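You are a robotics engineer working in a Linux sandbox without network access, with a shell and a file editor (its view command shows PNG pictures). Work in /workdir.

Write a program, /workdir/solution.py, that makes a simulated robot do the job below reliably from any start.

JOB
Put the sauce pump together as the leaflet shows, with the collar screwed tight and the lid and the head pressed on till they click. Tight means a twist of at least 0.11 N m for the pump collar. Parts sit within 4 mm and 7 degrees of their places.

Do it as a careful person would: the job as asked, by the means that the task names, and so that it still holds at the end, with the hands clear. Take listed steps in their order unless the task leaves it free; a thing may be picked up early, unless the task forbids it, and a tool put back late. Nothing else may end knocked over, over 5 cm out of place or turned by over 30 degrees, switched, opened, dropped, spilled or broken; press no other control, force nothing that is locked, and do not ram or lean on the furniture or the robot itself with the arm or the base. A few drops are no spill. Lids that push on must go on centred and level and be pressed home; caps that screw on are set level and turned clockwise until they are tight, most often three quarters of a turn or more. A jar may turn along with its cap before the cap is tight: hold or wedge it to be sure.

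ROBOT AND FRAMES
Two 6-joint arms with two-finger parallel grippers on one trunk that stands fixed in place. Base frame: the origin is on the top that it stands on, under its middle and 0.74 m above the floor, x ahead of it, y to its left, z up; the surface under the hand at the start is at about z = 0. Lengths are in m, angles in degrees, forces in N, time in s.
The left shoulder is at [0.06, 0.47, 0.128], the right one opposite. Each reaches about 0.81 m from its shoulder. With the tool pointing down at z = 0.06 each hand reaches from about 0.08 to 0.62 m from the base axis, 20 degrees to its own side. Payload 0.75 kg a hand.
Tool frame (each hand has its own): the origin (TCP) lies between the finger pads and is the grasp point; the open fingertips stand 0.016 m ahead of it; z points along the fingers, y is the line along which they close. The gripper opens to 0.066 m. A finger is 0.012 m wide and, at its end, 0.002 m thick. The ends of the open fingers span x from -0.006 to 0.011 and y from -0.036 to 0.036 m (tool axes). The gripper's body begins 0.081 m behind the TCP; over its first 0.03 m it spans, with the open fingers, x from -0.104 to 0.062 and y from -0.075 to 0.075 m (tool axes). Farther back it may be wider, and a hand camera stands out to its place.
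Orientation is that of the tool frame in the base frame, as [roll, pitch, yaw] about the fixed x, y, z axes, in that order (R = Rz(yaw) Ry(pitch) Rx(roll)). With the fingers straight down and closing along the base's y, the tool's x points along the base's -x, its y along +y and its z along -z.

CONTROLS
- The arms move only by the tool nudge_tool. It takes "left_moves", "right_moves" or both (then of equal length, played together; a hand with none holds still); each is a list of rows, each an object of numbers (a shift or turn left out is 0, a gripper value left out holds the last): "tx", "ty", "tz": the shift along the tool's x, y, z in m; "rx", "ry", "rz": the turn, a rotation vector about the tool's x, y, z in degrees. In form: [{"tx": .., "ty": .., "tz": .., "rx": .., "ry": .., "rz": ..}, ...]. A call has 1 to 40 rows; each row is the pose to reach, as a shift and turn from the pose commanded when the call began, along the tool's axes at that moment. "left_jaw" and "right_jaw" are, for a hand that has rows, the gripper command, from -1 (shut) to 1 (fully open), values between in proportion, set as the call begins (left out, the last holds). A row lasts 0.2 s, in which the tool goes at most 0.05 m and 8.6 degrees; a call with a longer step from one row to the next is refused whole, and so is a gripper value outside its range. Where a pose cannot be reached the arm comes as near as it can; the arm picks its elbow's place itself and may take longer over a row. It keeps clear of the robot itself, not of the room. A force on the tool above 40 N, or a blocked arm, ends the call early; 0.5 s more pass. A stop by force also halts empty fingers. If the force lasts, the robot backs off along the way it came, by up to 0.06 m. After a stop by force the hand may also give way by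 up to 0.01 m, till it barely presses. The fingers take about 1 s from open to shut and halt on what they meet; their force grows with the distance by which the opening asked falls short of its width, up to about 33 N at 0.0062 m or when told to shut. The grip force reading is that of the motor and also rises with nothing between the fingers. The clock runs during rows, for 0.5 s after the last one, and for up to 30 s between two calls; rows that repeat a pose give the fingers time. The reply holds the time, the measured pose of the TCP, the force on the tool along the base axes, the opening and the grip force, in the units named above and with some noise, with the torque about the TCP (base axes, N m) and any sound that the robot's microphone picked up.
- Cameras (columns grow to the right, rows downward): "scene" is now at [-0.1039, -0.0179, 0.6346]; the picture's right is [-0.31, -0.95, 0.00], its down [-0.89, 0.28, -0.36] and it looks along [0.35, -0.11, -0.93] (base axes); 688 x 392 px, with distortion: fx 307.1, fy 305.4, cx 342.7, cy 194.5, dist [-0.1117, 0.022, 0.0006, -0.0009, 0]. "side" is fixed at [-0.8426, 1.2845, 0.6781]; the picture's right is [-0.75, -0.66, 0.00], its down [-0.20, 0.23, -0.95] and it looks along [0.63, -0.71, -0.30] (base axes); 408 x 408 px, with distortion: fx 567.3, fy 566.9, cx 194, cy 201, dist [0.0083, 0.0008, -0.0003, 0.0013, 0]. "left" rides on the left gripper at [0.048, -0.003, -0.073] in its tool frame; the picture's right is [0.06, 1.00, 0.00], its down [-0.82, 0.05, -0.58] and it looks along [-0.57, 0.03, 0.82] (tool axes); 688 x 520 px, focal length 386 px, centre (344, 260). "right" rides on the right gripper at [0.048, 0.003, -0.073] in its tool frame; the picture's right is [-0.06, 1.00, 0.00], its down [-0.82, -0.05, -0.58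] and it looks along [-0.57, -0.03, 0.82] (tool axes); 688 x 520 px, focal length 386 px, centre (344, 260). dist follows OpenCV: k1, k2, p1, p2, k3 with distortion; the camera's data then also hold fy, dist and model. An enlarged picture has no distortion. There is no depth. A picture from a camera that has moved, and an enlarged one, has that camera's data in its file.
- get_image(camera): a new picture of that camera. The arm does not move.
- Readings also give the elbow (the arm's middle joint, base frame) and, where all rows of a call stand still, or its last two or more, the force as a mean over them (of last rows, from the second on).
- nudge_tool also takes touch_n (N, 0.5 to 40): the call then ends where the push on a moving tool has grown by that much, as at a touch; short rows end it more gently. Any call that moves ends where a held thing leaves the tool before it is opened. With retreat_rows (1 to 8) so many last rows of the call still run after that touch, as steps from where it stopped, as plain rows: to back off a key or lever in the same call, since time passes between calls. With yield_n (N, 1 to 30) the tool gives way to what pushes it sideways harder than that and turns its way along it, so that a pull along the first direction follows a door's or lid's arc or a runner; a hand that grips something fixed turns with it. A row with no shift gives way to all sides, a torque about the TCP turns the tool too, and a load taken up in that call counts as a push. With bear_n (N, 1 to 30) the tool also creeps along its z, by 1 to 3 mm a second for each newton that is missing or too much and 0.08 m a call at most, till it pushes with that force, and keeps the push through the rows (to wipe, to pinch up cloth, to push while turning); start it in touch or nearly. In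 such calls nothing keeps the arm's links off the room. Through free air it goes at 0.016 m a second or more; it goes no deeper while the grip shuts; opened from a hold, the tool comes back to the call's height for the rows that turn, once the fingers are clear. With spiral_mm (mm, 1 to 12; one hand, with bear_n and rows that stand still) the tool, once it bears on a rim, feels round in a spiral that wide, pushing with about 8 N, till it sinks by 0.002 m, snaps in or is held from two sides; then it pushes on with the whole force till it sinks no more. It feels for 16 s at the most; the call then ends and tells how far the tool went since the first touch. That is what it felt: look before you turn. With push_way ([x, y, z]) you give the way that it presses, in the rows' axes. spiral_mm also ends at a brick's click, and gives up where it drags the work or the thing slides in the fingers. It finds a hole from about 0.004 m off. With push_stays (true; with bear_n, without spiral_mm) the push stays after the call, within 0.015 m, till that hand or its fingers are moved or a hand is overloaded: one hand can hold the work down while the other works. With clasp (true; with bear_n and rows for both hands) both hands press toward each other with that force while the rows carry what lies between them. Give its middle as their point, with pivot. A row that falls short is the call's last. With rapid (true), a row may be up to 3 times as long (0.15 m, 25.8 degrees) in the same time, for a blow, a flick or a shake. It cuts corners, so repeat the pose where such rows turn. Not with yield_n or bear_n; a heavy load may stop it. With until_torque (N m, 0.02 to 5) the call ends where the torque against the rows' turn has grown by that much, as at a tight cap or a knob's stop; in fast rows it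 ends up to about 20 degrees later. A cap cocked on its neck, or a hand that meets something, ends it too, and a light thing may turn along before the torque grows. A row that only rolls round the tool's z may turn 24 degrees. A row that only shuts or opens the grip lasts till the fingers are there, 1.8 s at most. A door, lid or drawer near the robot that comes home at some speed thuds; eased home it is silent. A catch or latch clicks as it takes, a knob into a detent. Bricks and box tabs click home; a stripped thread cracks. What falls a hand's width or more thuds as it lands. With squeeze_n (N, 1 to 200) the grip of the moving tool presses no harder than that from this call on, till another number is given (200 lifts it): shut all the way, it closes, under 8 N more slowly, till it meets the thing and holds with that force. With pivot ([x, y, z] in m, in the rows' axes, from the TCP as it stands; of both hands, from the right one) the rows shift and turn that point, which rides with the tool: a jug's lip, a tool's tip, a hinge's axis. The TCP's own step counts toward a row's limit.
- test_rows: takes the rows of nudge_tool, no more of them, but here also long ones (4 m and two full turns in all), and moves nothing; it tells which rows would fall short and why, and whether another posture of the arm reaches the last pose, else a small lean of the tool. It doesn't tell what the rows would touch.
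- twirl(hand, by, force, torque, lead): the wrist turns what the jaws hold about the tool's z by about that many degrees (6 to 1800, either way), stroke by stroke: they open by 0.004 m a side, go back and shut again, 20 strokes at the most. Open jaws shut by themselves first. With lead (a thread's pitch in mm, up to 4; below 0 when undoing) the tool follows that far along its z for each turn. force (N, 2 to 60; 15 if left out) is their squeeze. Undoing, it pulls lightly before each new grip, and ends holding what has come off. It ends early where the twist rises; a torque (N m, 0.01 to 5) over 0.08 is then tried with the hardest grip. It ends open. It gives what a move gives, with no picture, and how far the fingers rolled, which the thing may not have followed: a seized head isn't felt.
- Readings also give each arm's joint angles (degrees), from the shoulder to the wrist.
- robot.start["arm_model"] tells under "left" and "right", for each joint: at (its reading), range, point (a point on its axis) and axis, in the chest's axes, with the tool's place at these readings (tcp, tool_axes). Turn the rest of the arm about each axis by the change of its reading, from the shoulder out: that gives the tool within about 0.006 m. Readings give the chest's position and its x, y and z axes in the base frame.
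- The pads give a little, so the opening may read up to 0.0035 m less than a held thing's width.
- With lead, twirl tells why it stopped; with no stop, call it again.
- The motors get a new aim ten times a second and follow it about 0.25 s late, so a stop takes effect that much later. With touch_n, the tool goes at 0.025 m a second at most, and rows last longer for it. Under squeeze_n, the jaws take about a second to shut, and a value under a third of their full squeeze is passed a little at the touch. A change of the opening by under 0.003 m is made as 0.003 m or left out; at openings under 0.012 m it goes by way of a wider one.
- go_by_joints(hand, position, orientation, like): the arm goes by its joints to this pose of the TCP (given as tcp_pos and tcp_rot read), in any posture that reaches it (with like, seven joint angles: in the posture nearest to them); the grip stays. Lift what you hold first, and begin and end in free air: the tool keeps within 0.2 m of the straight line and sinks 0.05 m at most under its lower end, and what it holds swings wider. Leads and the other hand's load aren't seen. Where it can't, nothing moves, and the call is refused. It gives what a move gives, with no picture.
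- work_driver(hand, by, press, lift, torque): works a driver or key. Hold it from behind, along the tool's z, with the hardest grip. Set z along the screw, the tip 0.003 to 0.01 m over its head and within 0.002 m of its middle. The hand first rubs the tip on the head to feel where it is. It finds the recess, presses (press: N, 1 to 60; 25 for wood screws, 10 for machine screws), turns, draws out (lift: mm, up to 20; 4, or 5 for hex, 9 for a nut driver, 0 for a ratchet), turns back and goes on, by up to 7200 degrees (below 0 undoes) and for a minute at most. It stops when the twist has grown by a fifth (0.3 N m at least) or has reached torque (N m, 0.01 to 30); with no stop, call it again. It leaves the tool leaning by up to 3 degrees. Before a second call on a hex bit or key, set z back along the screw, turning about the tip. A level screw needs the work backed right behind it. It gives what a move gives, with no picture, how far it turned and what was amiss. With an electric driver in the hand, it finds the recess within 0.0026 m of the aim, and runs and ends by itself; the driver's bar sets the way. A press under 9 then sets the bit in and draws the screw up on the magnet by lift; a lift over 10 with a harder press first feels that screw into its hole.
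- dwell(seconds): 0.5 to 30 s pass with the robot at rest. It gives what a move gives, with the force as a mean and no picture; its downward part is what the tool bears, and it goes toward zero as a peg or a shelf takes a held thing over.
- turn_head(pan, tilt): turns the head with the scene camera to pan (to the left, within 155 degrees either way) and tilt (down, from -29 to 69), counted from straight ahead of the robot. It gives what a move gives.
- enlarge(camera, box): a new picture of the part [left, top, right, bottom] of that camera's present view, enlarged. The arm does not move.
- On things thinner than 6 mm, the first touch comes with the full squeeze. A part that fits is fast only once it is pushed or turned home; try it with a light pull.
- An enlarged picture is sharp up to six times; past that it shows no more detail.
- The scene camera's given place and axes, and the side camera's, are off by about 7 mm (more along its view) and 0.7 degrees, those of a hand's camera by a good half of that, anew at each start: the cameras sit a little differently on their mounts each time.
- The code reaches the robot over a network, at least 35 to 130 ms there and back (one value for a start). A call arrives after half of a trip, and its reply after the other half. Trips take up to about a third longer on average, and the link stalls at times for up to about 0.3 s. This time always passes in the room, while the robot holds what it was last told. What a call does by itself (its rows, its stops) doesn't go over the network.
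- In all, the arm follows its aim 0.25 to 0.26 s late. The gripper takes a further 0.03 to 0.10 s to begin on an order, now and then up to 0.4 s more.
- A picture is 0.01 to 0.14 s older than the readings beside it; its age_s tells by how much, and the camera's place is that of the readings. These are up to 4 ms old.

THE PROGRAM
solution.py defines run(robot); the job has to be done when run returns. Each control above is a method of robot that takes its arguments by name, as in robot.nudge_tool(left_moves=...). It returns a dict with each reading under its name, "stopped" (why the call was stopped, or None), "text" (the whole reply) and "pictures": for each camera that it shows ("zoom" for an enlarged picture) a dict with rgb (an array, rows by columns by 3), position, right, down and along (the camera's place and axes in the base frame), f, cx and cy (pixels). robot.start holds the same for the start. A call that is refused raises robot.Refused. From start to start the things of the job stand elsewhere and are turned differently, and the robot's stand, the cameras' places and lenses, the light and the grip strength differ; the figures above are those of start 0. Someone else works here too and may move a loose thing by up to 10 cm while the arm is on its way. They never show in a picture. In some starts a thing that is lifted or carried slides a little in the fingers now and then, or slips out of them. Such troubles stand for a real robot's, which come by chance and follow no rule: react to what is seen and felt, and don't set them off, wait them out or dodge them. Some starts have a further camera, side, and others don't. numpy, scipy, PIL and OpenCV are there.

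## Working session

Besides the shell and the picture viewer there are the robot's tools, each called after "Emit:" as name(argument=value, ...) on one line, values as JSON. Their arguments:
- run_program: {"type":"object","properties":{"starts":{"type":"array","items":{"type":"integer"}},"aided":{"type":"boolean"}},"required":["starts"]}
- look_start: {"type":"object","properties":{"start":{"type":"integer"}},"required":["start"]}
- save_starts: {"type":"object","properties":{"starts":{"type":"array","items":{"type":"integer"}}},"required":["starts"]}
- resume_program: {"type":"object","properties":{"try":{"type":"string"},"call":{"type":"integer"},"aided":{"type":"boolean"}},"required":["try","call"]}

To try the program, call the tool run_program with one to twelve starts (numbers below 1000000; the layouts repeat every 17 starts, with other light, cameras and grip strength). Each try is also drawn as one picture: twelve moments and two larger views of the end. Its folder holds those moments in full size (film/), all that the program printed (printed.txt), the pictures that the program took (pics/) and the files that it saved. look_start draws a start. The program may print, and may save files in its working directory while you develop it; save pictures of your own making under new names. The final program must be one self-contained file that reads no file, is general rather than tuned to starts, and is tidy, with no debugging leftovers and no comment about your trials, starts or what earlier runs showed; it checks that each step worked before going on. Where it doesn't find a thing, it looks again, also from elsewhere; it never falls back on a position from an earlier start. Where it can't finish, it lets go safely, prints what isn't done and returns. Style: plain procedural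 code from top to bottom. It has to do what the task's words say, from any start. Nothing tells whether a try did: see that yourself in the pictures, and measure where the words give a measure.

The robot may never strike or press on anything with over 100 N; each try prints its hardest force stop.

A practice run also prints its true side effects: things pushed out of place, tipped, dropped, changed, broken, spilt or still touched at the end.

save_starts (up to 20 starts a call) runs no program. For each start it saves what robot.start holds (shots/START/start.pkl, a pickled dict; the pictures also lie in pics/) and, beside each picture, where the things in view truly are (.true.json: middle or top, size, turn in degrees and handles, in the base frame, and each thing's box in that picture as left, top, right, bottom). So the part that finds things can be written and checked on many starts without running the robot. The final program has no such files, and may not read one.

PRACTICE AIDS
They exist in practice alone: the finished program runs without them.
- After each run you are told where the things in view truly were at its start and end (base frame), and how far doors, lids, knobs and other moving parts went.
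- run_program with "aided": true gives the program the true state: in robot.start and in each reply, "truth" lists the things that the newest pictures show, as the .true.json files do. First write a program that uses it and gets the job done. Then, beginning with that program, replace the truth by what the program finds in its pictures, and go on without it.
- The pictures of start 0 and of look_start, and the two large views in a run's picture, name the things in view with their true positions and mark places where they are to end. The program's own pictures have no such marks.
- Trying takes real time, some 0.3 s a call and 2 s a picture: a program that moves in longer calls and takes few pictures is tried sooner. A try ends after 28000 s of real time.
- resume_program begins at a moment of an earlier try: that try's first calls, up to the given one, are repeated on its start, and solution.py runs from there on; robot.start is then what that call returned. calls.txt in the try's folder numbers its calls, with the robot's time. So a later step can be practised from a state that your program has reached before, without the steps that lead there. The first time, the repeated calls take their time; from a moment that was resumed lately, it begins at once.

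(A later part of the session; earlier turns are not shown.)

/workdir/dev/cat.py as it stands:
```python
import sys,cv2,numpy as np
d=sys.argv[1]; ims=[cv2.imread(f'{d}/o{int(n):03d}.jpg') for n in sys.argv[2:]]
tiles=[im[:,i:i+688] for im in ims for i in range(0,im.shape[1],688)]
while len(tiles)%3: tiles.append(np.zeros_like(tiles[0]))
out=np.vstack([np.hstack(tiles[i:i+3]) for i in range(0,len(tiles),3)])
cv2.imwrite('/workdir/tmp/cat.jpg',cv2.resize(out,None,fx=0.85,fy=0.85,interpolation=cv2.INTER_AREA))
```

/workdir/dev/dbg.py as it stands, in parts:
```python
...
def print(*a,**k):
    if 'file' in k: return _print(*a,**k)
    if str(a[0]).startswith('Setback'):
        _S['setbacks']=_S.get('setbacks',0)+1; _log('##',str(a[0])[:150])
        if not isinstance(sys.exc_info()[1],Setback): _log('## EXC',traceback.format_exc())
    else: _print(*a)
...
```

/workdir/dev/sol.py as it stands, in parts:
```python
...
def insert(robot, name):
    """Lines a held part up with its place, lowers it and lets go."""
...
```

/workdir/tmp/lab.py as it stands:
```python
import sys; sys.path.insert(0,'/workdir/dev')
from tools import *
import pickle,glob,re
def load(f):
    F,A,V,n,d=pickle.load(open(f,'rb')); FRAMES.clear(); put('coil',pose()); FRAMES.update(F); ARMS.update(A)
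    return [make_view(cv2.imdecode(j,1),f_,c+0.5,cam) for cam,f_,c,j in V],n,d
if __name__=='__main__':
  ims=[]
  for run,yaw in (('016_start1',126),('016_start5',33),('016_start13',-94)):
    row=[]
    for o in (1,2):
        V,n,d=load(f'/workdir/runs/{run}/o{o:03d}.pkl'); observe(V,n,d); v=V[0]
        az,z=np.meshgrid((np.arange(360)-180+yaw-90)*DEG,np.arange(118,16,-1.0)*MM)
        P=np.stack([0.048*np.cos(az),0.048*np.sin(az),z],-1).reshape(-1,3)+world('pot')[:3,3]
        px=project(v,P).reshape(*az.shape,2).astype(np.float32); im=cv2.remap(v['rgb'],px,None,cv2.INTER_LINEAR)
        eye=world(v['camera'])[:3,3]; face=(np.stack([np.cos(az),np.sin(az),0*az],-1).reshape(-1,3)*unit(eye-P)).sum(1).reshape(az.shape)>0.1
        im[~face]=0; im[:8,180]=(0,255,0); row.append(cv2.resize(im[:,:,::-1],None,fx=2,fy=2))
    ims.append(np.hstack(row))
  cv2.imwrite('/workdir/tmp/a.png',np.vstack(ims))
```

Emit:
run_program(starts=[114,115,116,117,118,119,133,134,126,123,139,152], aided=true)

```text
start 114: the program ran to its end; ended at 826 s after 518 calls; force stops 0; side effects: none; picture: runs/026_start114/film.png
truly, at the start (base frame, m): sauce pot middle [0.181, -0.034, 0.059], turned -16.0 degrees; pump barrel middle [0.329, -0.16, 0.073], turned -22.0 degrees; valve ball middle [0.168, -0.207, 0.015], turned -169.0 degrees; pump spring middle [0.276, -0.175, 0.046], turned 58.0 degrees; pump plunger middle [0.185, -0.271, 0.058], turned -93.0 degrees; pot lid middle [0.323, 0.141, 0.028], turned 8.0 degrees; pump collar middle [0.27, 0.264, 0.023], turned -128.0 degrees; pump head middle [0.186, 0.128, 0.024], turned -90.0 degrees; sauce pump leaflet middle [0.495, -0.03, 0.133], turned -90.0 degrees; sauce pump works board middle [0.237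, -0.233, 0.017], turned -93.0 degrees; sauce pump cap board middle [0.255, 0.17, 0.009], turned -90.0 degrees
truly, at the end (base frame, m): sauce pot middle [0.181, -0.035, 0.059], turned -16.0 degrees; pump barrel middle [0.182, -0.034, 0.094], turned 6.0 degrees; valve ball middle [0.182, -0.033, 0.041], turned -162.0 degrees; pump spring middle [0.182, -0.034, 0.089], turned -27.0 degrees; pump plunger middle [0.181, -0.034, 0.176], turned 52.0 degrees; pot lid middle [0.181, -0.035, 0.124], turned -112.0 degrees; pump collar middle [0.181, -0.035, 0.148], turned 5.0 degrees; pump head middle [0.174, -0.058, 0.227], turned -16.0 degrees; sauce pump works board middle [0.253, -0.219, 0.017], turned -95.0 degrees; sauce pump cap board middle [0.255, 0.17, 0.009], turned -90.0 degrees; label feeder middle [0.226, 0.64, 0.038], turned -90.0 degrees; sauce pump leaflet middle [0.495, -0.03, 0.133], turned -90.0 degrees
The sauce pump is put together.
real 1498 s, setbacks 0

start 115: the program ran to its end; ended at 813 s after 507 calls; force stops 0; side effects: none; picture: runs/026_start115/film.png
truly, at the start (base frame, m): sauce pot middle [0.145, -0.013, 0.059], turned -94.0 degrees; pump barrel middle [0.219, -0.164, 0.073], turned 90.0 degrees; valve ball middle [0.267, -0.311, 0.015], turned -23.0 degrees; pump spring middle [0.143, -0.141, 0.038], turned 170.0 degrees; pump plunger middle [0.138, -0.284, 0.058], turned -88.0 degrees; pot lid middle [0.272, 0.213, 0.028], turned 84.0 degrees; pump collar middle [0.096, 0.228, 0.026], turned 115.0 degrees; pump head middle [0.133, 0.115, 0.024], turned -18.0 degrees; sauce pump works board middle [0.187, -0.242, 0.017], turned -88.0 degrees; label feeder middle [0.176, 0.64, 0.038], turned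 -90.0 degrees; sauce pump leaflet middle [0.453, -0.007, 0.133], turned -90.0 degrees; sauce pump cap board middle [0.205, 0.17, 0.009], turned -90.0 degrees
truly, at the end (base frame, m): sauce pot middle [0.145, -0.014, 0.059], turned -94.0 degrees; pump barrel middle [0.145, -0.014, 0.094], turned 103.0 degrees; pump spring middle [0.145, -0.015, 0.089], turned -55.0 degrees; pump plunger middle [0.146, -0.014, 0.176], turned 151.0 degrees; pot lid middle [0.145, -0.014, 0.124], turned 54.0 degrees; pump collar middle [0.145, -0.014, 0.148], turned -56.0 degrees; pump head middle [0.121, -0.012, 0.228], turned -95.0 degrees; sauce pump works board middle [0.187, -0.242, 0.017], turned -88.0 degrees; sauce pump cap board middle [0.205, 0.17, 0.009], turned -90.0 degrees; label feeder middle [0.176, 0.64, 0.038], turned -90.0 degrees; sauce pump leaflet middle [0.453, -0.007, 0.133], turned -90.0 degrees
The sauce pump is put together.
real 1492 s, setbacks 0

start 116: the program ran to its end; ended at 793 s after 505 calls; force stops 0; side effects: none; picture: runs/026_start116/film.png
truly, at the start (base frame, m): sauce pot middle [0.181, -0.052, 0.059], turned -4.0 degrees; pump barrel middle [0.137, -0.206, 0.073], turned 117.0 degrees; valve ball middle [0.005, -0.272, 0.007], turned -119.0 degrees; pump spring middle [0.373, -0.353, 0.01], turned -175.0 degrees; pump plunger middle [0.19, -0.27, 0.058], turned -90.0 degrees; pot lid middle [0.305, 0.195, 0.028], turned 16.0 degrees; pump collar middle [0.189, 0.211, 0.026], turned -87.0 degrees; pump head middle [0.098, 0.221, 0.018], turned -98.0 degrees; label feeder middle [0.226, 0.64, 0.038], turned -90.0 degrees; sauce pump cap board middle [0.251, 0.172, 0.009], turned -87.0 degrees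; sauce pump works board middle [0.24, -0.23, 0.017], turned -90.0 degrees
truly, at the end (base frame, m): sauce pot middle [0.181, -0.052, 0.059], turned -3.0 degrees; pump barrel middle [0.181, -0.053, 0.094], turned 59.0 degrees; valve ball middle [0.182, -0.053, 0.041], turned -166.0 degrees; pump spring middle [0.18, -0.053, 0.089], turned -113.0 degrees; pump plunger middle [0.18, -0.053, 0.176], turned 58.0 degrees; pot lid middle [0.181, -0.052, 0.124], turned -149.0 degrees; pump collar middle [0.181, -0.052, 0.148], turned -25.0 degrees; pump head middle [0.178, -0.079, 0.226], turned -4.0 degrees; sauce pump works board middle [0.24, -0.23, 0.017], turned -90.0 degrees; sauce pump cap board middle [0.251, 0.172, 0.009], turned -87.0 degrees; label feeder middle [0.226, 0.64, 0.038], turned -90.0 degrees; sauce pump leaflet middle [0.495, -0.03, 0.133], turned -90.0 degrees
The sauce pump is put together.
real 1473 s, setbacks 0

start 117: the program ran to its end; ended at 938 s after 558 calls; force stops 0; side effects: none; picture: runs/026_start117/film.png
truly, at the start (base frame, m): sauce pot middle [0.196, -0.034, 0.059], turned 153.0 degrees; pump barrel middle [0.292, -0.168, 0.073], turned -86.0 degrees; valve ball middle [0.205, -0.198, 0.015], turned -95.0 degrees; pump spring middle [0.231, -0.259, 0.046], turned -149.0 degrees; pump plunger middle [0.177, -0.273, 0.058], turned -95.0 degrees; pot lid middle [0.315, 0.17, 0.028], turned -90.0 degrees; pump collar middle [0.121, 0.248, 0.022], turned 133.0 degrees; pump head middle [0.069, 0.135, 0.016], turned -146.0 degrees; sauce pump works board middle [0.231, -0.237, 0.017], turned -95.0 degrees; sauce pump cap board middle [0.255, 0.17, 0.009], turned -90.0 degrees; sauce pump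 leaflet middle [0.5, -0.081, 0.133], turned -92.0 degrees
truly, at the end (base frame, m): sauce pot middle [0.196, -0.034, 0.059], turned 153.0 degrees; pump barrel middle [0.196, -0.034, 0.094], turned -74.0 degrees; valve ball middle [0.196, -0.033, 0.041], turned 4.0 degrees; pump spring middle [0.197, -0.034, 0.089], turned 90.0 degrees; pump plunger middle [0.197, -0.034, 0.176], turned 53.0 degrees; pot lid middle [0.196, -0.034, 0.124], turned 119.0 degrees; pump collar middle [0.196, -0.034, 0.148], turned -137.0 degrees; pump head middle [0.209, -0.013, 0.227], turned 151.0 degrees; sauce pump works board middle [0.23, -0.238, 0.017], turned -95.0 degrees; sauce pump cap board middle [0.255, 0.17, 0.009], turned -90.0 degrees; label feeder middle [0.226, 0.64, 0.038], turned -90.0 degrees; sauce pump leaflet middle [0.5, -0.081, 0.133], turned -92.0 degrees
The sauce pump is put together.
real 1561 s, setbacks 0

start 118: the program ran to its end; ended at 807 s after 510 calls; force stops 0; side effects: none; picture: runs/026_start118/film.png
truly, at the start (base frame, m): sauce pot middle [0.274, -0.058, 0.059], turned -88.0 degrees; pump barrel middle [0.361, -0.169, 0.073], turned -59.0 degrees; valve ball middle [0.337, -0.223, 0.015], turned -73.0 degrees; pump spring middle [0.417, -0.349, 0.01], turned 1.0 degrees; pump plunger middle [0.29, -0.27, 0.058], turned -90.0 degrees; pot lid middle [0.357, 0.224, 0.028], turned 89.0 degrees; pump collar middle [0.217, 0.248, 0.023], turned 151.0 degrees; pump head middle [0.332, 0.105, 0.017], turned -162.0 degrees; sauce pump cap board middle [0.351, 0.176, 0.009], turned -93.0 degrees; sauce pump leaflet middle [0.597, 0.075, 0.133], turned -92.0 degrees; sauce pump works board middle [0.34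, -0.23, 0.017], turned -90.0 degrees
truly, at the end (base frame, m): sauce pot middle [0.274, -0.059, 0.059], turned -89.0 degrees; pump barrel middle [0.275, -0.058, 0.094], turned -48.0 degrees; pump spring middle [0.275, -0.058, 0.089], turned -175.0 degrees; pump plunger middle [0.275, -0.058, 0.176], turned 153.0 degrees; pot lid middle [0.274, -0.059, 0.124], turned 73.0 degrees; pump collar middle [0.274, -0.059, 0.148], turned 156.0 degrees; pump head middle [0.25, -0.058, 0.228], turned -92.0 degrees; sauce pump works board middle [0.326, -0.201, 0.017], turned -82.0 degrees; sauce pump cap board middle [0.351, 0.176, 0.009], turned -93.0 degrees; label feeder middle [0.326, 0.64, 0.038], turned -90.0 degrees
The sauce pump is put together.
real 1487 s, setbacks 0

start 119: the program ran to its end; ended at 891 s after 539 calls; force stops 0; side effects: none; picture: runs/026_start119/film.png
truly, at the start (base frame, m): sauce pot middle [0.213, -0.044, 0.059], turned -116.0 degrees; pump barrel middle [0.28, -0.217, 0.073], turned -38.0 degrees; pump spring middle [0.083, -0.262, 0.01], turned -89.0 degrees; pump plunger middle [0.19, -0.27, 0.058], turned -90.0 degrees; pot lid middle [0.354, 0.262, 0.025], turned 166.0 degrees; pump collar middle [0.214, 0.135, 0.026], turned -112.0 degrees; pump head middle [0.081, 0.163, 0.016], turned -26.0 degrees; label feeder middle [0.226, 0.64, 0.038], turned -90.0 degrees; sauce pump works board middle [0.24, -0.23, 0.017], turned -90.0 degrees; sauce pump cap board middle [0.255, 0.17, 0.009], turned -90.0 degrees
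truly, at the end (base frame, m): sauce pot middle [0.213, -0.044, 0.059], turned -116.0 degrees; pump barrel middle [0.213, -0.045, 0.094], turned -14.0 degrees; pump spring middle [0.213, -0.044, 0.089], turned 158.0 degrees; pump plunger middle [0.213, -0.045, 0.176], turned 149.0 degrees; pot lid middle [0.213, -0.044, 0.124], turned -107.0 degrees; pump collar middle [0.213, -0.044, 0.148], turned 80.0 degrees; pump head middle [0.191, -0.034, 0.228], turned -115.0 degrees; sauce pump works board middle [0.24, -0.231, 0.017], turned -90.0 degrees; sauce pump cap board middle [0.255, 0.17, 0.009], turned -90.0 degrees; label feeder middle [0.226, 0.64, 0.038], turned -90.0 degrees; sauce pump leaflet middle [0.503, -0.043, 0.133], turned -89.0 degrees
The sauce pump is put together.
real 1623 s, setbacks 0

start 133: the program ran to its end; ended at 845 s after 550 calls; force stops 0; side effects: none; picture: runs/026_start133/film.png
truly, at the start (base frame, m): sauce pot middle [0.181, -0.052, 0.059], turned -4.0 degrees; pump barrel middle [0.137, -0.206, 0.073], turned 117.0 degrees; valve ball middle [0.005, -0.272, 0.007], turned -119.0 degrees; pump spring middle [0.373, -0.353, 0.01], turned -175.0 degrees; pump plunger middle [0.19, -0.27, 0.058], turned -90.0 degrees; pot lid middle [0.305, 0.195, 0.028], turned 16.0 degrees; pump collar middle [0.189, 0.211, 0.026], turned -87.0 degrees; pump head middle [0.098, 0.221, 0.018], turned -98.0 degrees; label feeder middle [0.226, 0.64, 0.038], turned -90.0 degrees; sauce pump works board middle [0.24, -0.23, 0.017], turned -90.0 degrees; sauce pump cap board middle [0.251, 0.172, 0.009], turned -87.0 degrees; sauce pump leaflet middle [0.495, -0.03, 0.133], turned -90.0 degrees
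truly, at the end (base frame, m): sauce pot middle [0.181, -0.052, 0.059], turned -4.0 degrees; pump barrel middle [0.181, -0.053, 0.094], turned 59.0 degrees; pump spring middle [0.181, -0.053, 0.089], turned 124.0 degrees; pump plunger middle [0.181, -0.053, 0.176], turned 59.0 degrees; pot lid middle [0.181, -0.052, 0.124], turned 120.0 degrees; pump collar middle [0.181, -0.052, 0.148], turned -83.0 degrees; pump head middle [0.179, -0.077, 0.227], turned -4.0 degrees; sauce pump works board middle [0.239, -0.231, 0.017], turned -90.0 degrees; sauce pump cap board middle [0.251, 0.172, 0.009], turned -87.0 degrees; label feeder middle [0.226, 0.64, 0.038], turned -90.0 degrees; sauce pump leaflet middle [0.495, -0.03, 0.133], turned -90.0 degrees
The sauce pump is put together.
real 1528 s, setbacks 0

start 134: the program ran to its end; ended at 990 s after 619 calls; force stops 0; side effects: none; picture: runs/026_start134/film.png
truly, at the start (base frame, m): sauce pot middle [0.196, -0.034, 0.059], turned 153.0 degrees; pump barrel middle [0.292, -0.168, 0.073], turned -86.0 degrees; valve ball middle [0.205, -0.198, 0.015], turned -95.0 degrees; pump spring middle [0.231, -0.259, 0.046], turned -149.0 degrees; pump plunger middle [0.177, -0.273, 0.058], turned -95.0 degrees; pot lid middle [0.315, 0.17, 0.028], turned -90.0 degrees; pump collar middle [0.122, 0.248, 0.022], turned 133.0 degrees; pump head middle [0.07, 0.135, 0.016], turned -146.0 degrees; sauce pump leaflet middle [0.5, -0.081, 0.133], turned -92.0 degrees; sauce pump cap board middle [0.255, 0.17, 0.009], turned -90.0 degrees; sauce pump works board middle [0.231, -0.238, 0.017], turned -95.0 degrees
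truly, at the end (base frame, m): sauce pot middle [0.196, -0.034, 0.059], turned 153.0 degrees; pump barrel middle [0.197, -0.033, 0.094], turned -71.0 degrees; valve ball middle [0.197, -0.034, 0.041], turned -35.0 degrees; pump spring middle [0.197, -0.033, 0.089], turned -35.0 degrees; pump plunger middle [0.197, -0.033, 0.176], turned 52.0 degrees; pot lid middle [0.196, -0.034, 0.124], turned -32.0 degrees; pump collar middle [0.196, -0.034, 0.148], turned 169.0 degrees; pump head middle [0.209, -0.012, 0.227], turned 151.0 degrees; sauce pump works board middle [0.231, -0.238, 0.017], turned -95.0 degrees; sauce pump cap board middle [0.255, 0.17, 0.009], turned -90.0 degrees; label feeder middle [0.226, 0.64, 0.038], turned -90.0 degrees; sauce pump leaflet middle [0.5, -0.081, 0.133], turned -92.0 degrees
The sauce pump is put together.
real 1618 s, setbacks 1

start 126: the program ran to its end; ended at 808 s after 506 calls; force stops 0; side effects: none; picture: runs/026_start126/film.png
truly, at the start (base frame, m): sauce pot middle [0.157, -0.035, 0.059], turned -39.0 degrees; pump barrel middle [0.246, -0.385, 0.016], turned 2.0 degrees; valve ball middle [0.157, -0.22, 0.015], turned -104.0 degrees; pump spring middle [-0.014, -0.137, 0.01], turned -107.0 degrees; pump plunger middle [0.09, -0.27, 0.058], turned -90.0 degrees; pot lid middle [0.197, 0.249, 0.028], turned 92.0 degrees; pump collar middle [0.037, 0.249, 0.023], turned -170.0 degrees; pump head middle [0.083, 0.12, 0.024], turned -164.0 degrees; label feeder middle [0.126, 0.64, 0.038], turned -90.0 degrees; sauce pump works board middle [0.14, -0.23, 0.017], turned -90.0 degrees; sauce pump leaflet middle [0.401, -0.036, 0.133], turned -90.0 degrees; sauce pump cap board middle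 [0.155, 0.17, 0.009], turned -90.0 degrees
truly, at the end (base frame, m): sauce pot middle [0.157, -0.036, 0.059], turned -39.0 degrees; pump barrel middle [0.158, -0.035, 0.094], turned 171.0 degrees; pump spring middle [0.158, -0.036, 0.089], turned 13.0 degrees; pump plunger middle [0.157, -0.035, 0.176], turned 119.0 degrees; pot lid middle [0.157, -0.036, 0.124], turned 76.0 degrees; pump collar middle [0.157, -0.036, 0.148], turned -105.0 degrees; pump head middle [0.142, -0.054, 0.228], turned -39.0 degrees; sauce pump works board middle [0.14, -0.231, 0.017], turned -90.0 degrees; sauce pump cap board middle [0.155, 0.17, 0.009], turned -90.0 degrees; label feeder middle [0.126, 0.64, 0.038], turned -90.0 degrees; sauce pump leaflet middle [0.401, -0.036, 0.133], turned -90.0 degrees
The sauce pump is put together.
real 1465 s, setbacks 0

start 123: the program ran to its end; ended at 908 s after 556 calls; force stops 0; side effects: none; picture: runs/026_start123/film.png
truly, at the start (base frame, m): sauce pot middle [0.262, -0.002, 0.059], turned 104.0 degrees; pump barrel middle [0.275, -0.115, 0.032], turned 25.0 degrees; valve ball middle [0.172, -0.32, 0.015], turned 6.0 degrees; pump spring middle [0.369, -0.119, 0.01], turned 153.0 degrees; pump plunger middle [0.203, -0.303, 0.058], turned -85.0 degrees; pot lid middle [0.315, 0.17, 0.028], turned -90.0 degrees; pump collar middle [0.117, 0.205, 0.023], turned 130.0 degrees; pump head middle [0.186, 0.128, 0.024], turned -90.0 degrees; label feeder middle [0.226, 0.64, 0.038], turned -90.0 degrees; sauce pump works board middle [0.249, -0.258, 0.017], turned -85.0 degrees; sauce pump leaflet middle [0.5, -0.107, 0.133], turned -92.0 degrees; sauce pump cap board middle [0.255, 0.17, 0.009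], turned -90.0 degrees
truly, at the end (base frame, m): sauce pot middle [0.263, -0.002, 0.059], turned 104.0 degrees; pump barrel middle [0.262, -0.001, 0.094], turned 65.0 degrees; pump plunger middle [0.262, -0.002, 0.176], turned 74.0 degrees; pot lid middle [0.263, -0.002, 0.124], turned -120.0 degrees; pump collar middle [0.263, -0.002, 0.148], turned -179.0 degrees; pump head middle [0.286, 0.003, 0.228], turned 103.0 degrees; sauce pump works board middle [0.248, -0.258, 0.017], turned -85.0 degrees; sauce pump cap board middle [0.255, 0.17, 0.009], turned -90.0 degrees; label feeder middle [0.226, 0.64, 0.038], turned -90.0 degrees; sauce pump leaflet middle [0.5, -0.107, 0.133], turned -92.0 degrees
The sauce pump is put together.
real 1574 s, setbacks 1

start 139: the program ran to its end; ended at 818 s after 510 calls; force stops 0; side effects: none; picture: runs/026_start139/film.png
truly, at the start (base frame, m): sauce pot middle [0.202, -0.04, 0.059], turned -59.0 degrees; pump barrel middle [0.323, -0.07, 0.016], turned 179.0 degrees; valve ball middle [0.258, -0.201, 0.015], turned 40.0 degrees; pump spring middle [0.081, -0.273, 0.01], turned -90.0 degrees; pump plunger middle [0.19, -0.27, 0.058], turned -90.0 degrees; pot lid middle [0.321, 0.186, 0.028], turned -84.0 degrees; pump collar middle [0.22, 0.189, 0.026], turned -95.0 degrees; pump head middle [0.146, 0.326, 0.016], turned 78.0 degrees; sauce pump leaflet middle [0.501, 0.032, 0.133], turned -93.0 degrees; sauce pump cap board middle [0.255, 0.17, 0.009], turned -90.0 degrees; sauce pump works board middle [0.24, -0.23, 0.017], turned -90.0 degrees
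truly, at the end (base frame, m): sauce pot middle [0.202, -0.04, 0.059], turned -59.0 degrees; pump barrel middle [0.203, -0.04, 0.094], turned -111.0 degrees; valve ball middle [0.202, -0.04, 0.041], turned 79.0 degrees; pump spring middle [0.203, -0.04, 0.089], turned 180.0 degrees; pump plunger middle [0.202, -0.04, 0.176], turned 52.0 degrees; pot lid middle [0.202, -0.04, 0.124], turned 19.0 degrees; pump collar middle [0.202, -0.04, 0.148], turned -44.0 degrees; pump head middle [0.181, -0.052, 0.227], turned -59.0 degrees; sauce pump works board middle [0.239, -0.231, 0.017], turned -90.0 degrees; sauce pump cap board middle [0.255, 0.17, 0.009], turned -90.0 degrees; label feeder middle [0.226, 0.64, 0.038], turned -90.0 degrees
The sauce pump is put together.
real 1488 s, setbacks 0

start 152: the program ran to its end; ended at 777 s after 520 calls; force stops 0; side effects: none; picture: runs/026_start152/film.png
truly, at the start (base frame, m): sauce pot middle [0.274, -0.058, 0.059], turned -88.0 degrees; pump barrel middle [0.361, -0.169, 0.073], turned -59.0 degrees; valve ball middle [0.337, -0.223, 0.015], turned -73.0 degrees; pump spring middle [0.417, -0.349, 0.01], turned 1.0 degrees; pump plunger middle [0.29, -0.27, 0.058], turned -90.0 degrees; pot lid middle [0.357, 0.224, 0.028], turned 89.0 degrees; pump collar middle [0.217, 0.248, 0.023], turned 151.0 degrees; pump head middle [0.332, 0.105, 0.017], turned -162.0 degrees; sauce pump works board middle [0.34, -0.23, 0.017], turned -90.0 degrees; sauce pump cap board middle [0.351, 0.176, 0.009], turned -93.0 degrees; sauce pump leaflet middle [0.597, 0.075, 0.133], turned -92.0 degrees
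truly, at the end (base frame, m): sauce pot middle [0.274, -0.058, 0.059], turned -88.0 degrees; pump barrel middle [0.274, -0.058, 0.094], turned -1.0 degrees; pump spring middle [0.274, -0.059, 0.089], turned 81.0 degrees; pump plunger middle [0.275, -0.058, 0.176], turned 150.0 degrees; pot lid middle [0.274, -0.058, 0.124], turned 60.0 degrees; pump collar middle [0.274, -0.058, 0.148], turned -177.0 degrees; pump head middle [0.251, -0.058, 0.228], turned -90.0 degrees; sauce pump works board middle [0.34, -0.23, 0.017], turned -90.0 degrees; sauce pump cap board middle [0.351, 0.176, 0.009], turned -93.0 degrees; label feeder middle [0.326, 0.64, 0.038], turned -90.0 degrees
The sauce pump is put together.
real 1439 s, setbacks 1
```

```bash
cd /workdir && grep "##" runs/026_start*/log.txt | cut -c1-200; for d in runs/026_start*; do echo -n "$(grep FINAL $d/log.txt | grep -o "ball [^;]*;" | cut -c6-30) "; done; echo; cat > tmp/bd.py <<'E'
import sys; sys.path.insert(0,'tmp')
from lab import *
for run in sys.argv[1:]:
    last=None
    for f in sorted(glob.glob(f'runs/{run}/o*.pkl')):
        F=pickle.load(open(f,'rb')); T=F[0].get('works board')
        if T is None: continue
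        p=T[1][:3,3]
        if last is None or norm(p-last)>0.004: print(run,f[-8:],F[3],(p*1000).round(0))
        last=p
E
python3 tmp/bd.py 026_start114 026_start118
```

```text
runs/026_start123/log.txt: 264/ 479 c199  ## Setback: the spring is not where it was
runs/026_start134/log.txt: 316/ 583 c222  ## Setback: the right arm was stopped: stopped in row 7 (right hand): the held thing left the tool; the commanded pose is now the measured one
runs/026_start152/log.txt: 118/ 181 c98  ## Setback: the right arm was stopped: stopped in row 6 (right hand): the held thing left the tool; the commanded pose is now the measured one
[0.182, -0.033, 0.041] y- [0.146, -0.014, 0.041] y- [0.182, -0.053, 0.041] y- [0.196, -0.033, 0.041] y4 [0.275, -0.058, 0.041] y- [0.213, -0.044, 0.041] y1 [0.262, -0.001, 0.041] y- [0.158, -0.035, 0.041] y- [0.181, -0.053, 0.041] y- [0.197, -0.034, 0.041] y- [0.202, -0.04, 0.041] y79 [0.274, -0.057, 0.041] y- 
026_start114 o001.pkl pot [ 242. -219.   -0.]
026_start114 o025.pkl ball [ 243. -215.   -0.]
026_start114 o028.pkl spring [ 250. -204.   -0.]
026_start118 o001.pkl pot [ 339. -229.    0.]
026_start118 o038.pkl plunger [ 324. -199.   -0.]
```

```bash
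cd /workdir && awk '/install ball/,/install spring/' runs/026_start114/log.txt | cut -c1-200 | head -40; echo; awk '/install spring/,/obs 39/' runs/026_start118/log.txt | cut -c1-200 | head -70
```

```text
 179/ 313 c139  install ball
 179/ 313 c139   survey
 186/ 316 c140    drive left n1 push 0 want [ 61.4 294.5  39.4] short [ 0.4  2.7 -4. ] F [4.8, -3.3, 3.8] w 48.0 q [-25. -22. 100.   0. 100.   0.]
 189/ 319 c141    drive right n1 push 0 want [ 105.7 -257.    55.5] short [2.1 0.9 2.2] F [-0.3, 0.2, -5.1] w 36.2 q [ 25. -22. 100.   0. 100.   0.]
 189/ 332 c150   fetch ball
 195/ 341 c151    drive right n1 push 0 want [-111.8  164.3 -217. ] short [-2.2 -2.8 -2.2] F [0.3, 0.5, 3.4] w 36.2 q [ 68.  -5. 127.   0.  58.  -7.]
 195/ 343 c152    obs 22 ball [41] pot [68] | ball [-0.7 -2.5 -0.1] 0.0 | right [-1.6  0.5  0.8] 0.8 | pot [0.6 2.  0. ] 0.0 err [-0.2 -3.2 -0.7]
 195/ 345 c152    close_on right ball 524
 198/ 346 c153     jaws {'right_jaw': -0.15} 0.048 0.0284
 199/ 347 c154     settle right [  0.7  -5.2 -10.9] 1.2 -> [1.8 0.2 0.5] 0.4 in 1
 201/ 349 c155     settle right [  1.8   0.2 -35.5] 0.4 -> [-0.5  0.1 -0.2] 0.6 in 1
 201/ 355 c156     obs 23 ball [47 56] pot [69 52] | ball [20.4 15.2 -1. ] 0.0 | right [-0.8 -0.5  0.3] 0.4 | pot [0.1 0.3 0. ] 0.0 err [20.1 11.8 -1.7]
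 204/ 358 c157        truth plunger [0.193, -0.26, 0.058] yaw -94.0 tilt 0
 206/ 361 c158        truth plunger [0.196, -0.257, 0.058] yaw -94.0 tilt 0
 206/ 361 c158     settle right [20.8 15.9 -1.6] 0.7 -> [ 2.9  0.8 -0.9] 1.0 in 2
 208/ 364 c159        truth plunger [0.199, -0.255, 0.058] yaw -94.0 tilt 0
 208/ 364 c159     jaws {'right_jaw': -1.0, 'squeeze_n': 12} 0.048 0.0116
 208/ 364 c159    lift ball
 212/ 368 c161     settle right [ 0.   0.  48.2] 0.0 -> [-0.   0.3  0.8] 0.7 in 2
 212/ 368 c161   insert ball
 216/ 372 c162    drive right n2 push 0 want [ -7.7 156.9 132.1] short [-0.  -1.3  1.2] F [-1.9, -9.2, -4.5] w 11.6 q [73.  8. 85.  5. 70. -3.]
 219/ 375 c163    drive left n1 push 0 want [ -63.5 -291.6  -25. ] short [-1.  -2.   8.5] F [-4.9, 7.4, -3.8] w 48.0 q [-54.  -4.  96. -36.  67.  25.]
 219/ 375 c163    line_up ball (right,scene,left)
 219/ 384 c166     obs 24 ball [57  0 71] pot [71 75 75] | ball [-0.  -0.9  1.3] 0.5 | left [ 5.1 -2.5  0.7] 2.8 | right [-0.2  0.8 -2. ] 0.5 | pot [-1.1 -2.6  0. ] 0.0 err [ 0.1 -0.4  0.6]
 225/ 389 c168     settle right [ -1.2  -3.5 -13.6] 0.7 -> [ 0.2  1.2 -0.2] 0.6 in 2
 225/ 395 c171     obs 25 ball [71  0 60] pot [65 74 74] | ball [-0.1  0.1  0.3] 0.1 | left [0.3 0.6 0.1] 0.3 | right [-0.2 -0.1  0.4] 0.1 | pot [ 0.1 -0.2  0. ] 0.0 err [-0.4  0.3  0.4]
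 229/ 399 c172     settle right [ 0.3  0.9 -7.5] 0.7 -> [ 0.1  0.3 -2.4] 1.0 in 1
 229/ 410 c175     obs 26 ball [72  0 72] pot [65 74 74] | ball [ 0.1  0.4 -0.3] 0.1 | left [ 0.  -0.1  0.2] 0.1 | right [ 0.1  0.3 -0. ] 0.1 | pot [ 0.  -0.1  0. ] 0.0 err [-0.1  0.4  1.1]
 229/ 410 c175    sink ball -0.005
 232/ 413 c176       TEXT nudge_tool ['heard: thud'] None
 232/ 413 c176    jaws {'right_jaw': -0.38} 0.048 0.0206
 234/ 414 c177   is_seated ball
 238/ 416 c178    drive left n1 push 0 want [ 61.8 297.   29.8] short [ 0.4  2.5 -1.3] F [4.2, -3.0, 3.9] w 48.0 q [-25. -22. 100.   0. 100.   0.]
 242/ 418 c179    drive right n1 push 0 want [-26.9  16.1 -24.1] short [ 2.2 -0.9 -1.8] F [-1.0, -12.4, -4.2] w 20.6 q [ 85.  21.  68. -17.  95. -78.]
 242/ 421 c180    obs 27 pot [70] pot [70] | pot [-2.6 -2.5  0. ] 0.0 | right [-3.6 -2.9 -1.7] 1.5 err [-0.3 11.  -0. ]
 242/ 422 c181    -> is_seated True cpu 0.8
 242/ 422 c181   SEAT ball True [ 0. -0.  0.] [-0. -0.  0.]
 242/ 422 c181  install spring

 236/ 396 c179  install spring
 236/ 396 c179   survey
 243/ 399 c180    drive right n1 push 0 want [  25.9 -326.6   85.8] short [-0.6  3.  -4.7] F [5.7, 3.3, 4.6] w 20.8 q [ 25. -22. 100.   0. 100.   0.]
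 243/ 409 c189   fetch spring
 251/ 421 c190    drive right n1 push 0 want [ 146.1   -3.8 -223.8] short [1.5 1.6 3.9] F [-0.4, 0.9, 3.1] w 20.8 q [ 15.  11. 106.  -0.  64. -77.]
 251/ 428 c191    obs 28 spring [50] pot [0] | spring [ 0.6 -0.7  0.8] 0.7 | right [-2.8 -0.1  0.1] 0.7 err [-0.1 -1.7  1.6]
 251/ 434 c191    close_on right spring 10327
 256/ 437 c192     jaws {'right_jaw': 0.07} 0.0468 0.0356
 258/ 439 c193     settle right [ 4.9  1.1 -8.4] 1.9 -> [-0.5 -0.4  0.1] 0.4 in 1
 260/ 440 c194     settle right [ -0.7  -0.7 -35.9] 0.4 -> [0.4 0.3 0.2] 0.4 in 1
 260/ 448 c195     obs 29 spring [50 48] pot [0 0] | spring [ 0.  -0.3 -0.3] 0.9 | right [-0.7  0.7  0.5] 0.2 err [-0.  -2.   1.3]
 267/ 453 c198     settle right [ 0.9 -0.7 -0.8] 1.0 -> [-0.   0.  -0.2] 1.6 in 3
 268/ 454 c199     jaws {'right_jaw': -1.0, 'squeeze_n': 200} 0.0468 0.018
 268/ 454 c199    lift spring
 271/ 456 c200     settle right [ 0.   0.  53.9] 0.0 -> [1.5 1.1 3.6] 0.5 in 1
 271/ 465 c201    obs 30 spring [52] pot [0] | spring [ 0.1 -0.1 -1.2] 4.0 | right [ 0.2 -0.2  0.9] 0.2 err [-0.7 -2.2  3.3]
 271/ 465 c201   insert spring
 280/ 477 c202       truth barrel [0.273, -0.058, 0.094] yaw -44.0 tilt 0
 280/ 477 c202       truth plunger [0.282, -0.247, 0.058] yaw -82.0 tilt 0
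 280/ 477 c202    drive right n2 push 0 want [-140.8  317.4  182.8] short [-3.7  0.4  1.6] F [1.9, 0.2, 3.6] w 18.4 q [ 36.  16. 100.  89.  85.  64.]
 284/ 481 c203    drive left n1 push 0 want [  26.  -315.5  -28. ] short [-4.3 -3.   8.5] F [-6.3, 8.5, -4.8] w 46.8 q [-46.  10.  79. -37.  74.  30.]
 284/ 481 c203    line_up spring (right,scene,left)
 284/ 497 c206     obs 31 spring [42 51 52] pot [75 74 74] | spring [-15.8  23.    1.7] 30.3 | left [-0.7 -0.4 -0.1] 0.4 | right [-1.9  1.7 -4.6] 2.0 | pot [ 0.4 -0.3  0. ] 0.0 err [-0.5 -1.5  1.8]
 295/ 508 c208     settle right [ 21.8 -36.2 -16.9] 29.2 -> [-0.8  1.1  0.4] 0.4 in 2
 295/ 531 c211     obs 32 spring [46 52 59] pot [57 73 74] | spring [-0.3 -0.9 -3. ] 0.9 | left [ 0.1  0.1 -0.4] 0.1 | right [-0.9  0.1 -0.7] 1.4 | pot [ 0.1 -0.2  0. ] 0.0 err [-0.8  0.1  0.3]
 312/ 550 c219     settle right [-0.3  1.6 -3.6] 1.1 -> [ 0.5  0.7 -0.1] 1.5 in 8
 312/ 572 c222     obs 33 spring [47 53 58] pot [57 72 72] | spring [-0.1 -0.1  0.5] 0.3 | left [-0.1  0.1 -0. ] 0.0 | right [-0.2  0.   0.2] 0.1 | pot [ 0.1 -0.1  0. ] 0.0 err [-0.3  0.3  1.3]
 312/ 572 c222    sink spring 0.007
 321/ 605 c227    obs 34 spring [45 55 57] pot [55 72 73] | spring [-0.1 -0.1  0.4] 0.3 | left [-0.2 -0.2  0.1] 0.0 | right [ 0.2 -0.  -0.7] 0.3 | pot [-0.1  0.   0. ] 0.0 err [-0.5 -0.5  2.8]
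 321/ 606 c227    sink spring 0.026
 329/ 628 c231    obs 35 spring [52 52 56] pot [58 70 74] | spring [-0.1  0.  -0.8] 0.7 | left [-0. -0.  0.] 0.0 | right [-0.3  0.1  0.3] 0.3 | pot [ 0. -0.  0.] 0.0 err [-1.  -0.1  0.7]
 329/ 629 c231    sink spring 0.044
 334/ 642 c235    obs 36 spring [49 52 53] pot [68 71 74] | spring [-0.  -0.2 -1.5] 0.4 | left [ 0.1 -0.1  0. ] 0.0 | right [ 0.1 -0.1 -0. ] 0.2 | pot [-0.1 -0.   0. ] 0.0 err [-0.5 -0.2  0.1]
 334/ 642 c235    sink spring 0.063
 341/ 647 c237    jaws {'right_jaw': -0.17} 0.0468 0.0272
 343/ 649 c238   is_seated spring
 346/ 650 c239    drive left n1 push 0 want [-27.9 315.8  34.9] short [ 0.5  1.2 -2.1] F [4.5, -4.8, 3.6] w 46.8 q [-25. -22. 100.   0. 100.   0.]
 349/ 652 c240    drive right n1 push 0 want [-11.1  19.    6.8] short [ 1.6 -0.7 -3.2] F [-6.6, -9.6, -4.0] w 27.2 q [ 51.  16.  75.  17.  85. 104.]
 349/ 655 c241    obs 37 pot [63] pot [63] | pot [0.4 0.4 0. ] 0.0 | right [-1.2  0.4 -1.6] 1.6 err [-0.7  2.2  0. ]
 349/ 657 c242    -> is_seated True cpu 0.6
 349/ 657 c242   SEAT spring True [-0.  0. -0.] [ 0. -0.  0.]
 349/ 657 c242  install plunger
 349/ 657 c242   survey
 354/ 659 c243    drive right n1 push 0 want [ -17.5 -290.7   85.4] short [ 3.9 -1.5 -3.5] F [4.4, 4.1, 4.6] w 27.2 q [ 25. -22. 100.   0. 100.   0.]
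 354/ 669 c252    find works board True 0.68 [ 323.9 -199.3    4. ] lean 0
 354/ 670 c252    find plunger True 0.74 [ 280.  -245.7   58. ] lean 0 true [0.282, -0.247, 0.058] 0
 354/ 670 c252   fetch plunger
 360/ 676 c253    drive right n1 push 0 want [  24.4  133.  -161.2] short [2.8 1.9 5.6] F [-6.7, -7.0, -1.2] w 27.2 q [45.  9. 99. -0. 88. -0.]
 360/ 678 c254    obs 38 plunger [68] pot [82] | plunger [-0.3 -0.2  0.8] 0.5 | right [-0.9 -0.3  1.6] 0.4 | pot [-0.4  0.3  0. ] 0.0 err [-0.8 -1.   0.8]
 360/ 681 c254    close_on right plunger 759
 363/ 683 c255     jaws {'right_jaw': -0.18} 0.0468 0.0272
 364/ 684 c256     settle right [ 3.3  2.3 -7. ] 0.9 -> [-0.2 -0.5  0.5] 0.4 in 1
 368/ 686 c258     settle right [ -6.8  -7.4 -34.3] 0.4 -> [-0.2  0.2  0.3] 0.5 in 2
 368/ 689 c259     obs 39 plunger [70 71] pot [83  0] | plunger [-0.1 -0.   1.3] 0.2 | right [-0.3 -0.6 -0. ] 0.1 | pot [-0.   0.1  0. ] 0.0 err [-0.9 -1.1  2.1]
```

```bash
cd /workdir && grep "find " runs/026_start118/log.txt | cut -c1-150 | head -14; sed -n '200,203p' runs/026_start118/calls.txt | cut -c1-300; ls runs/026_start118 | grep -v "^[ot][0-9]" | tr '\n' ' '; python3 dev/cat.py runs/026_start114 22 23 && cp tmp/cat.jpg tmp/c1.jpg; python3 dev/cat.py runs/026_start118 29 30 31
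```

```text
   8/  15 c15   find leaflet True 0.98 [589.2  76.3 137.7] lean 30
   8/  16 c15   find works board True 0.54 [ 349.5 -234.4    4.1] lean 0
   8/  17 c15   find cap board True 0.58 [359.6 177.3   4.1] lean 0
   8/  17 c15   find pot True 0.65 [282.1 -59.1  59. ] lean 0 true [0.274, -0.058, 0.059] 0
   8/  18 c15   find lid True 0.69 [357.2 227.1  28.3] lean 0 true [0.357, 0.224, 0.028] 0
   8/  19 c15   find collar True 0.74 [215.5 252.3  22.7] lean 12 true [0.217, 0.248, 0.023] 13
   8/  21 c15   find head True 0.68 [333.1 106.1  16. ] lean 1 true [0.332, 0.105, 0.017] 2
   8/  22 c15   find barrel True 0.76 [ 360.7 -167.7   73.3] lean 0 true [0.361, -0.169, 0.073] 0
   8/  23 c15   find plunger True 0.71 [ 289.3 -269.2   58.1] lean 0 true [0.29, -0.27, 0.058] 0
   8/  24 c15   find spring True 0.36 [ 417.2 -349.2   10.6] lean 91 true [0.417, -0.349, 0.01] 90
   8/  24 c15   find ball True 0.50 [ 335.7 -222.4   14.6] lean 0 true [0.337, -0.223, 0.015] 0
 354/ 669 c252    find works board True 0.68 [ 323.9 -199.3    4. ] lean 0
 354/ 670 c252    find plunger True 0.74 [ 280.  -245.7   58. ] lean 0 true [0.282, -0.247, 0.058] 0
200 270.6 s nudge_tool
201 270.7 s enlarge
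202 280.3 s nudge_tool
203 283.8 s nudge_tool
calls.txt film film.png log.txt pics printed.txt s0019.pkl s0030.pkl s0042.pkl s0067.pkl s0078.pkl s0090.pkl s0130.pkl s0141.pkl s0154.pkl s0179.pkl s0189.pkl s0201.pkl s0242.pkl s0252.pkl s0263.pkl s0292.pkl s0303.pkl s0313.pkl s0361.pkl s0455.pkl s0472.pkl s0482.pkl solution.py 
```

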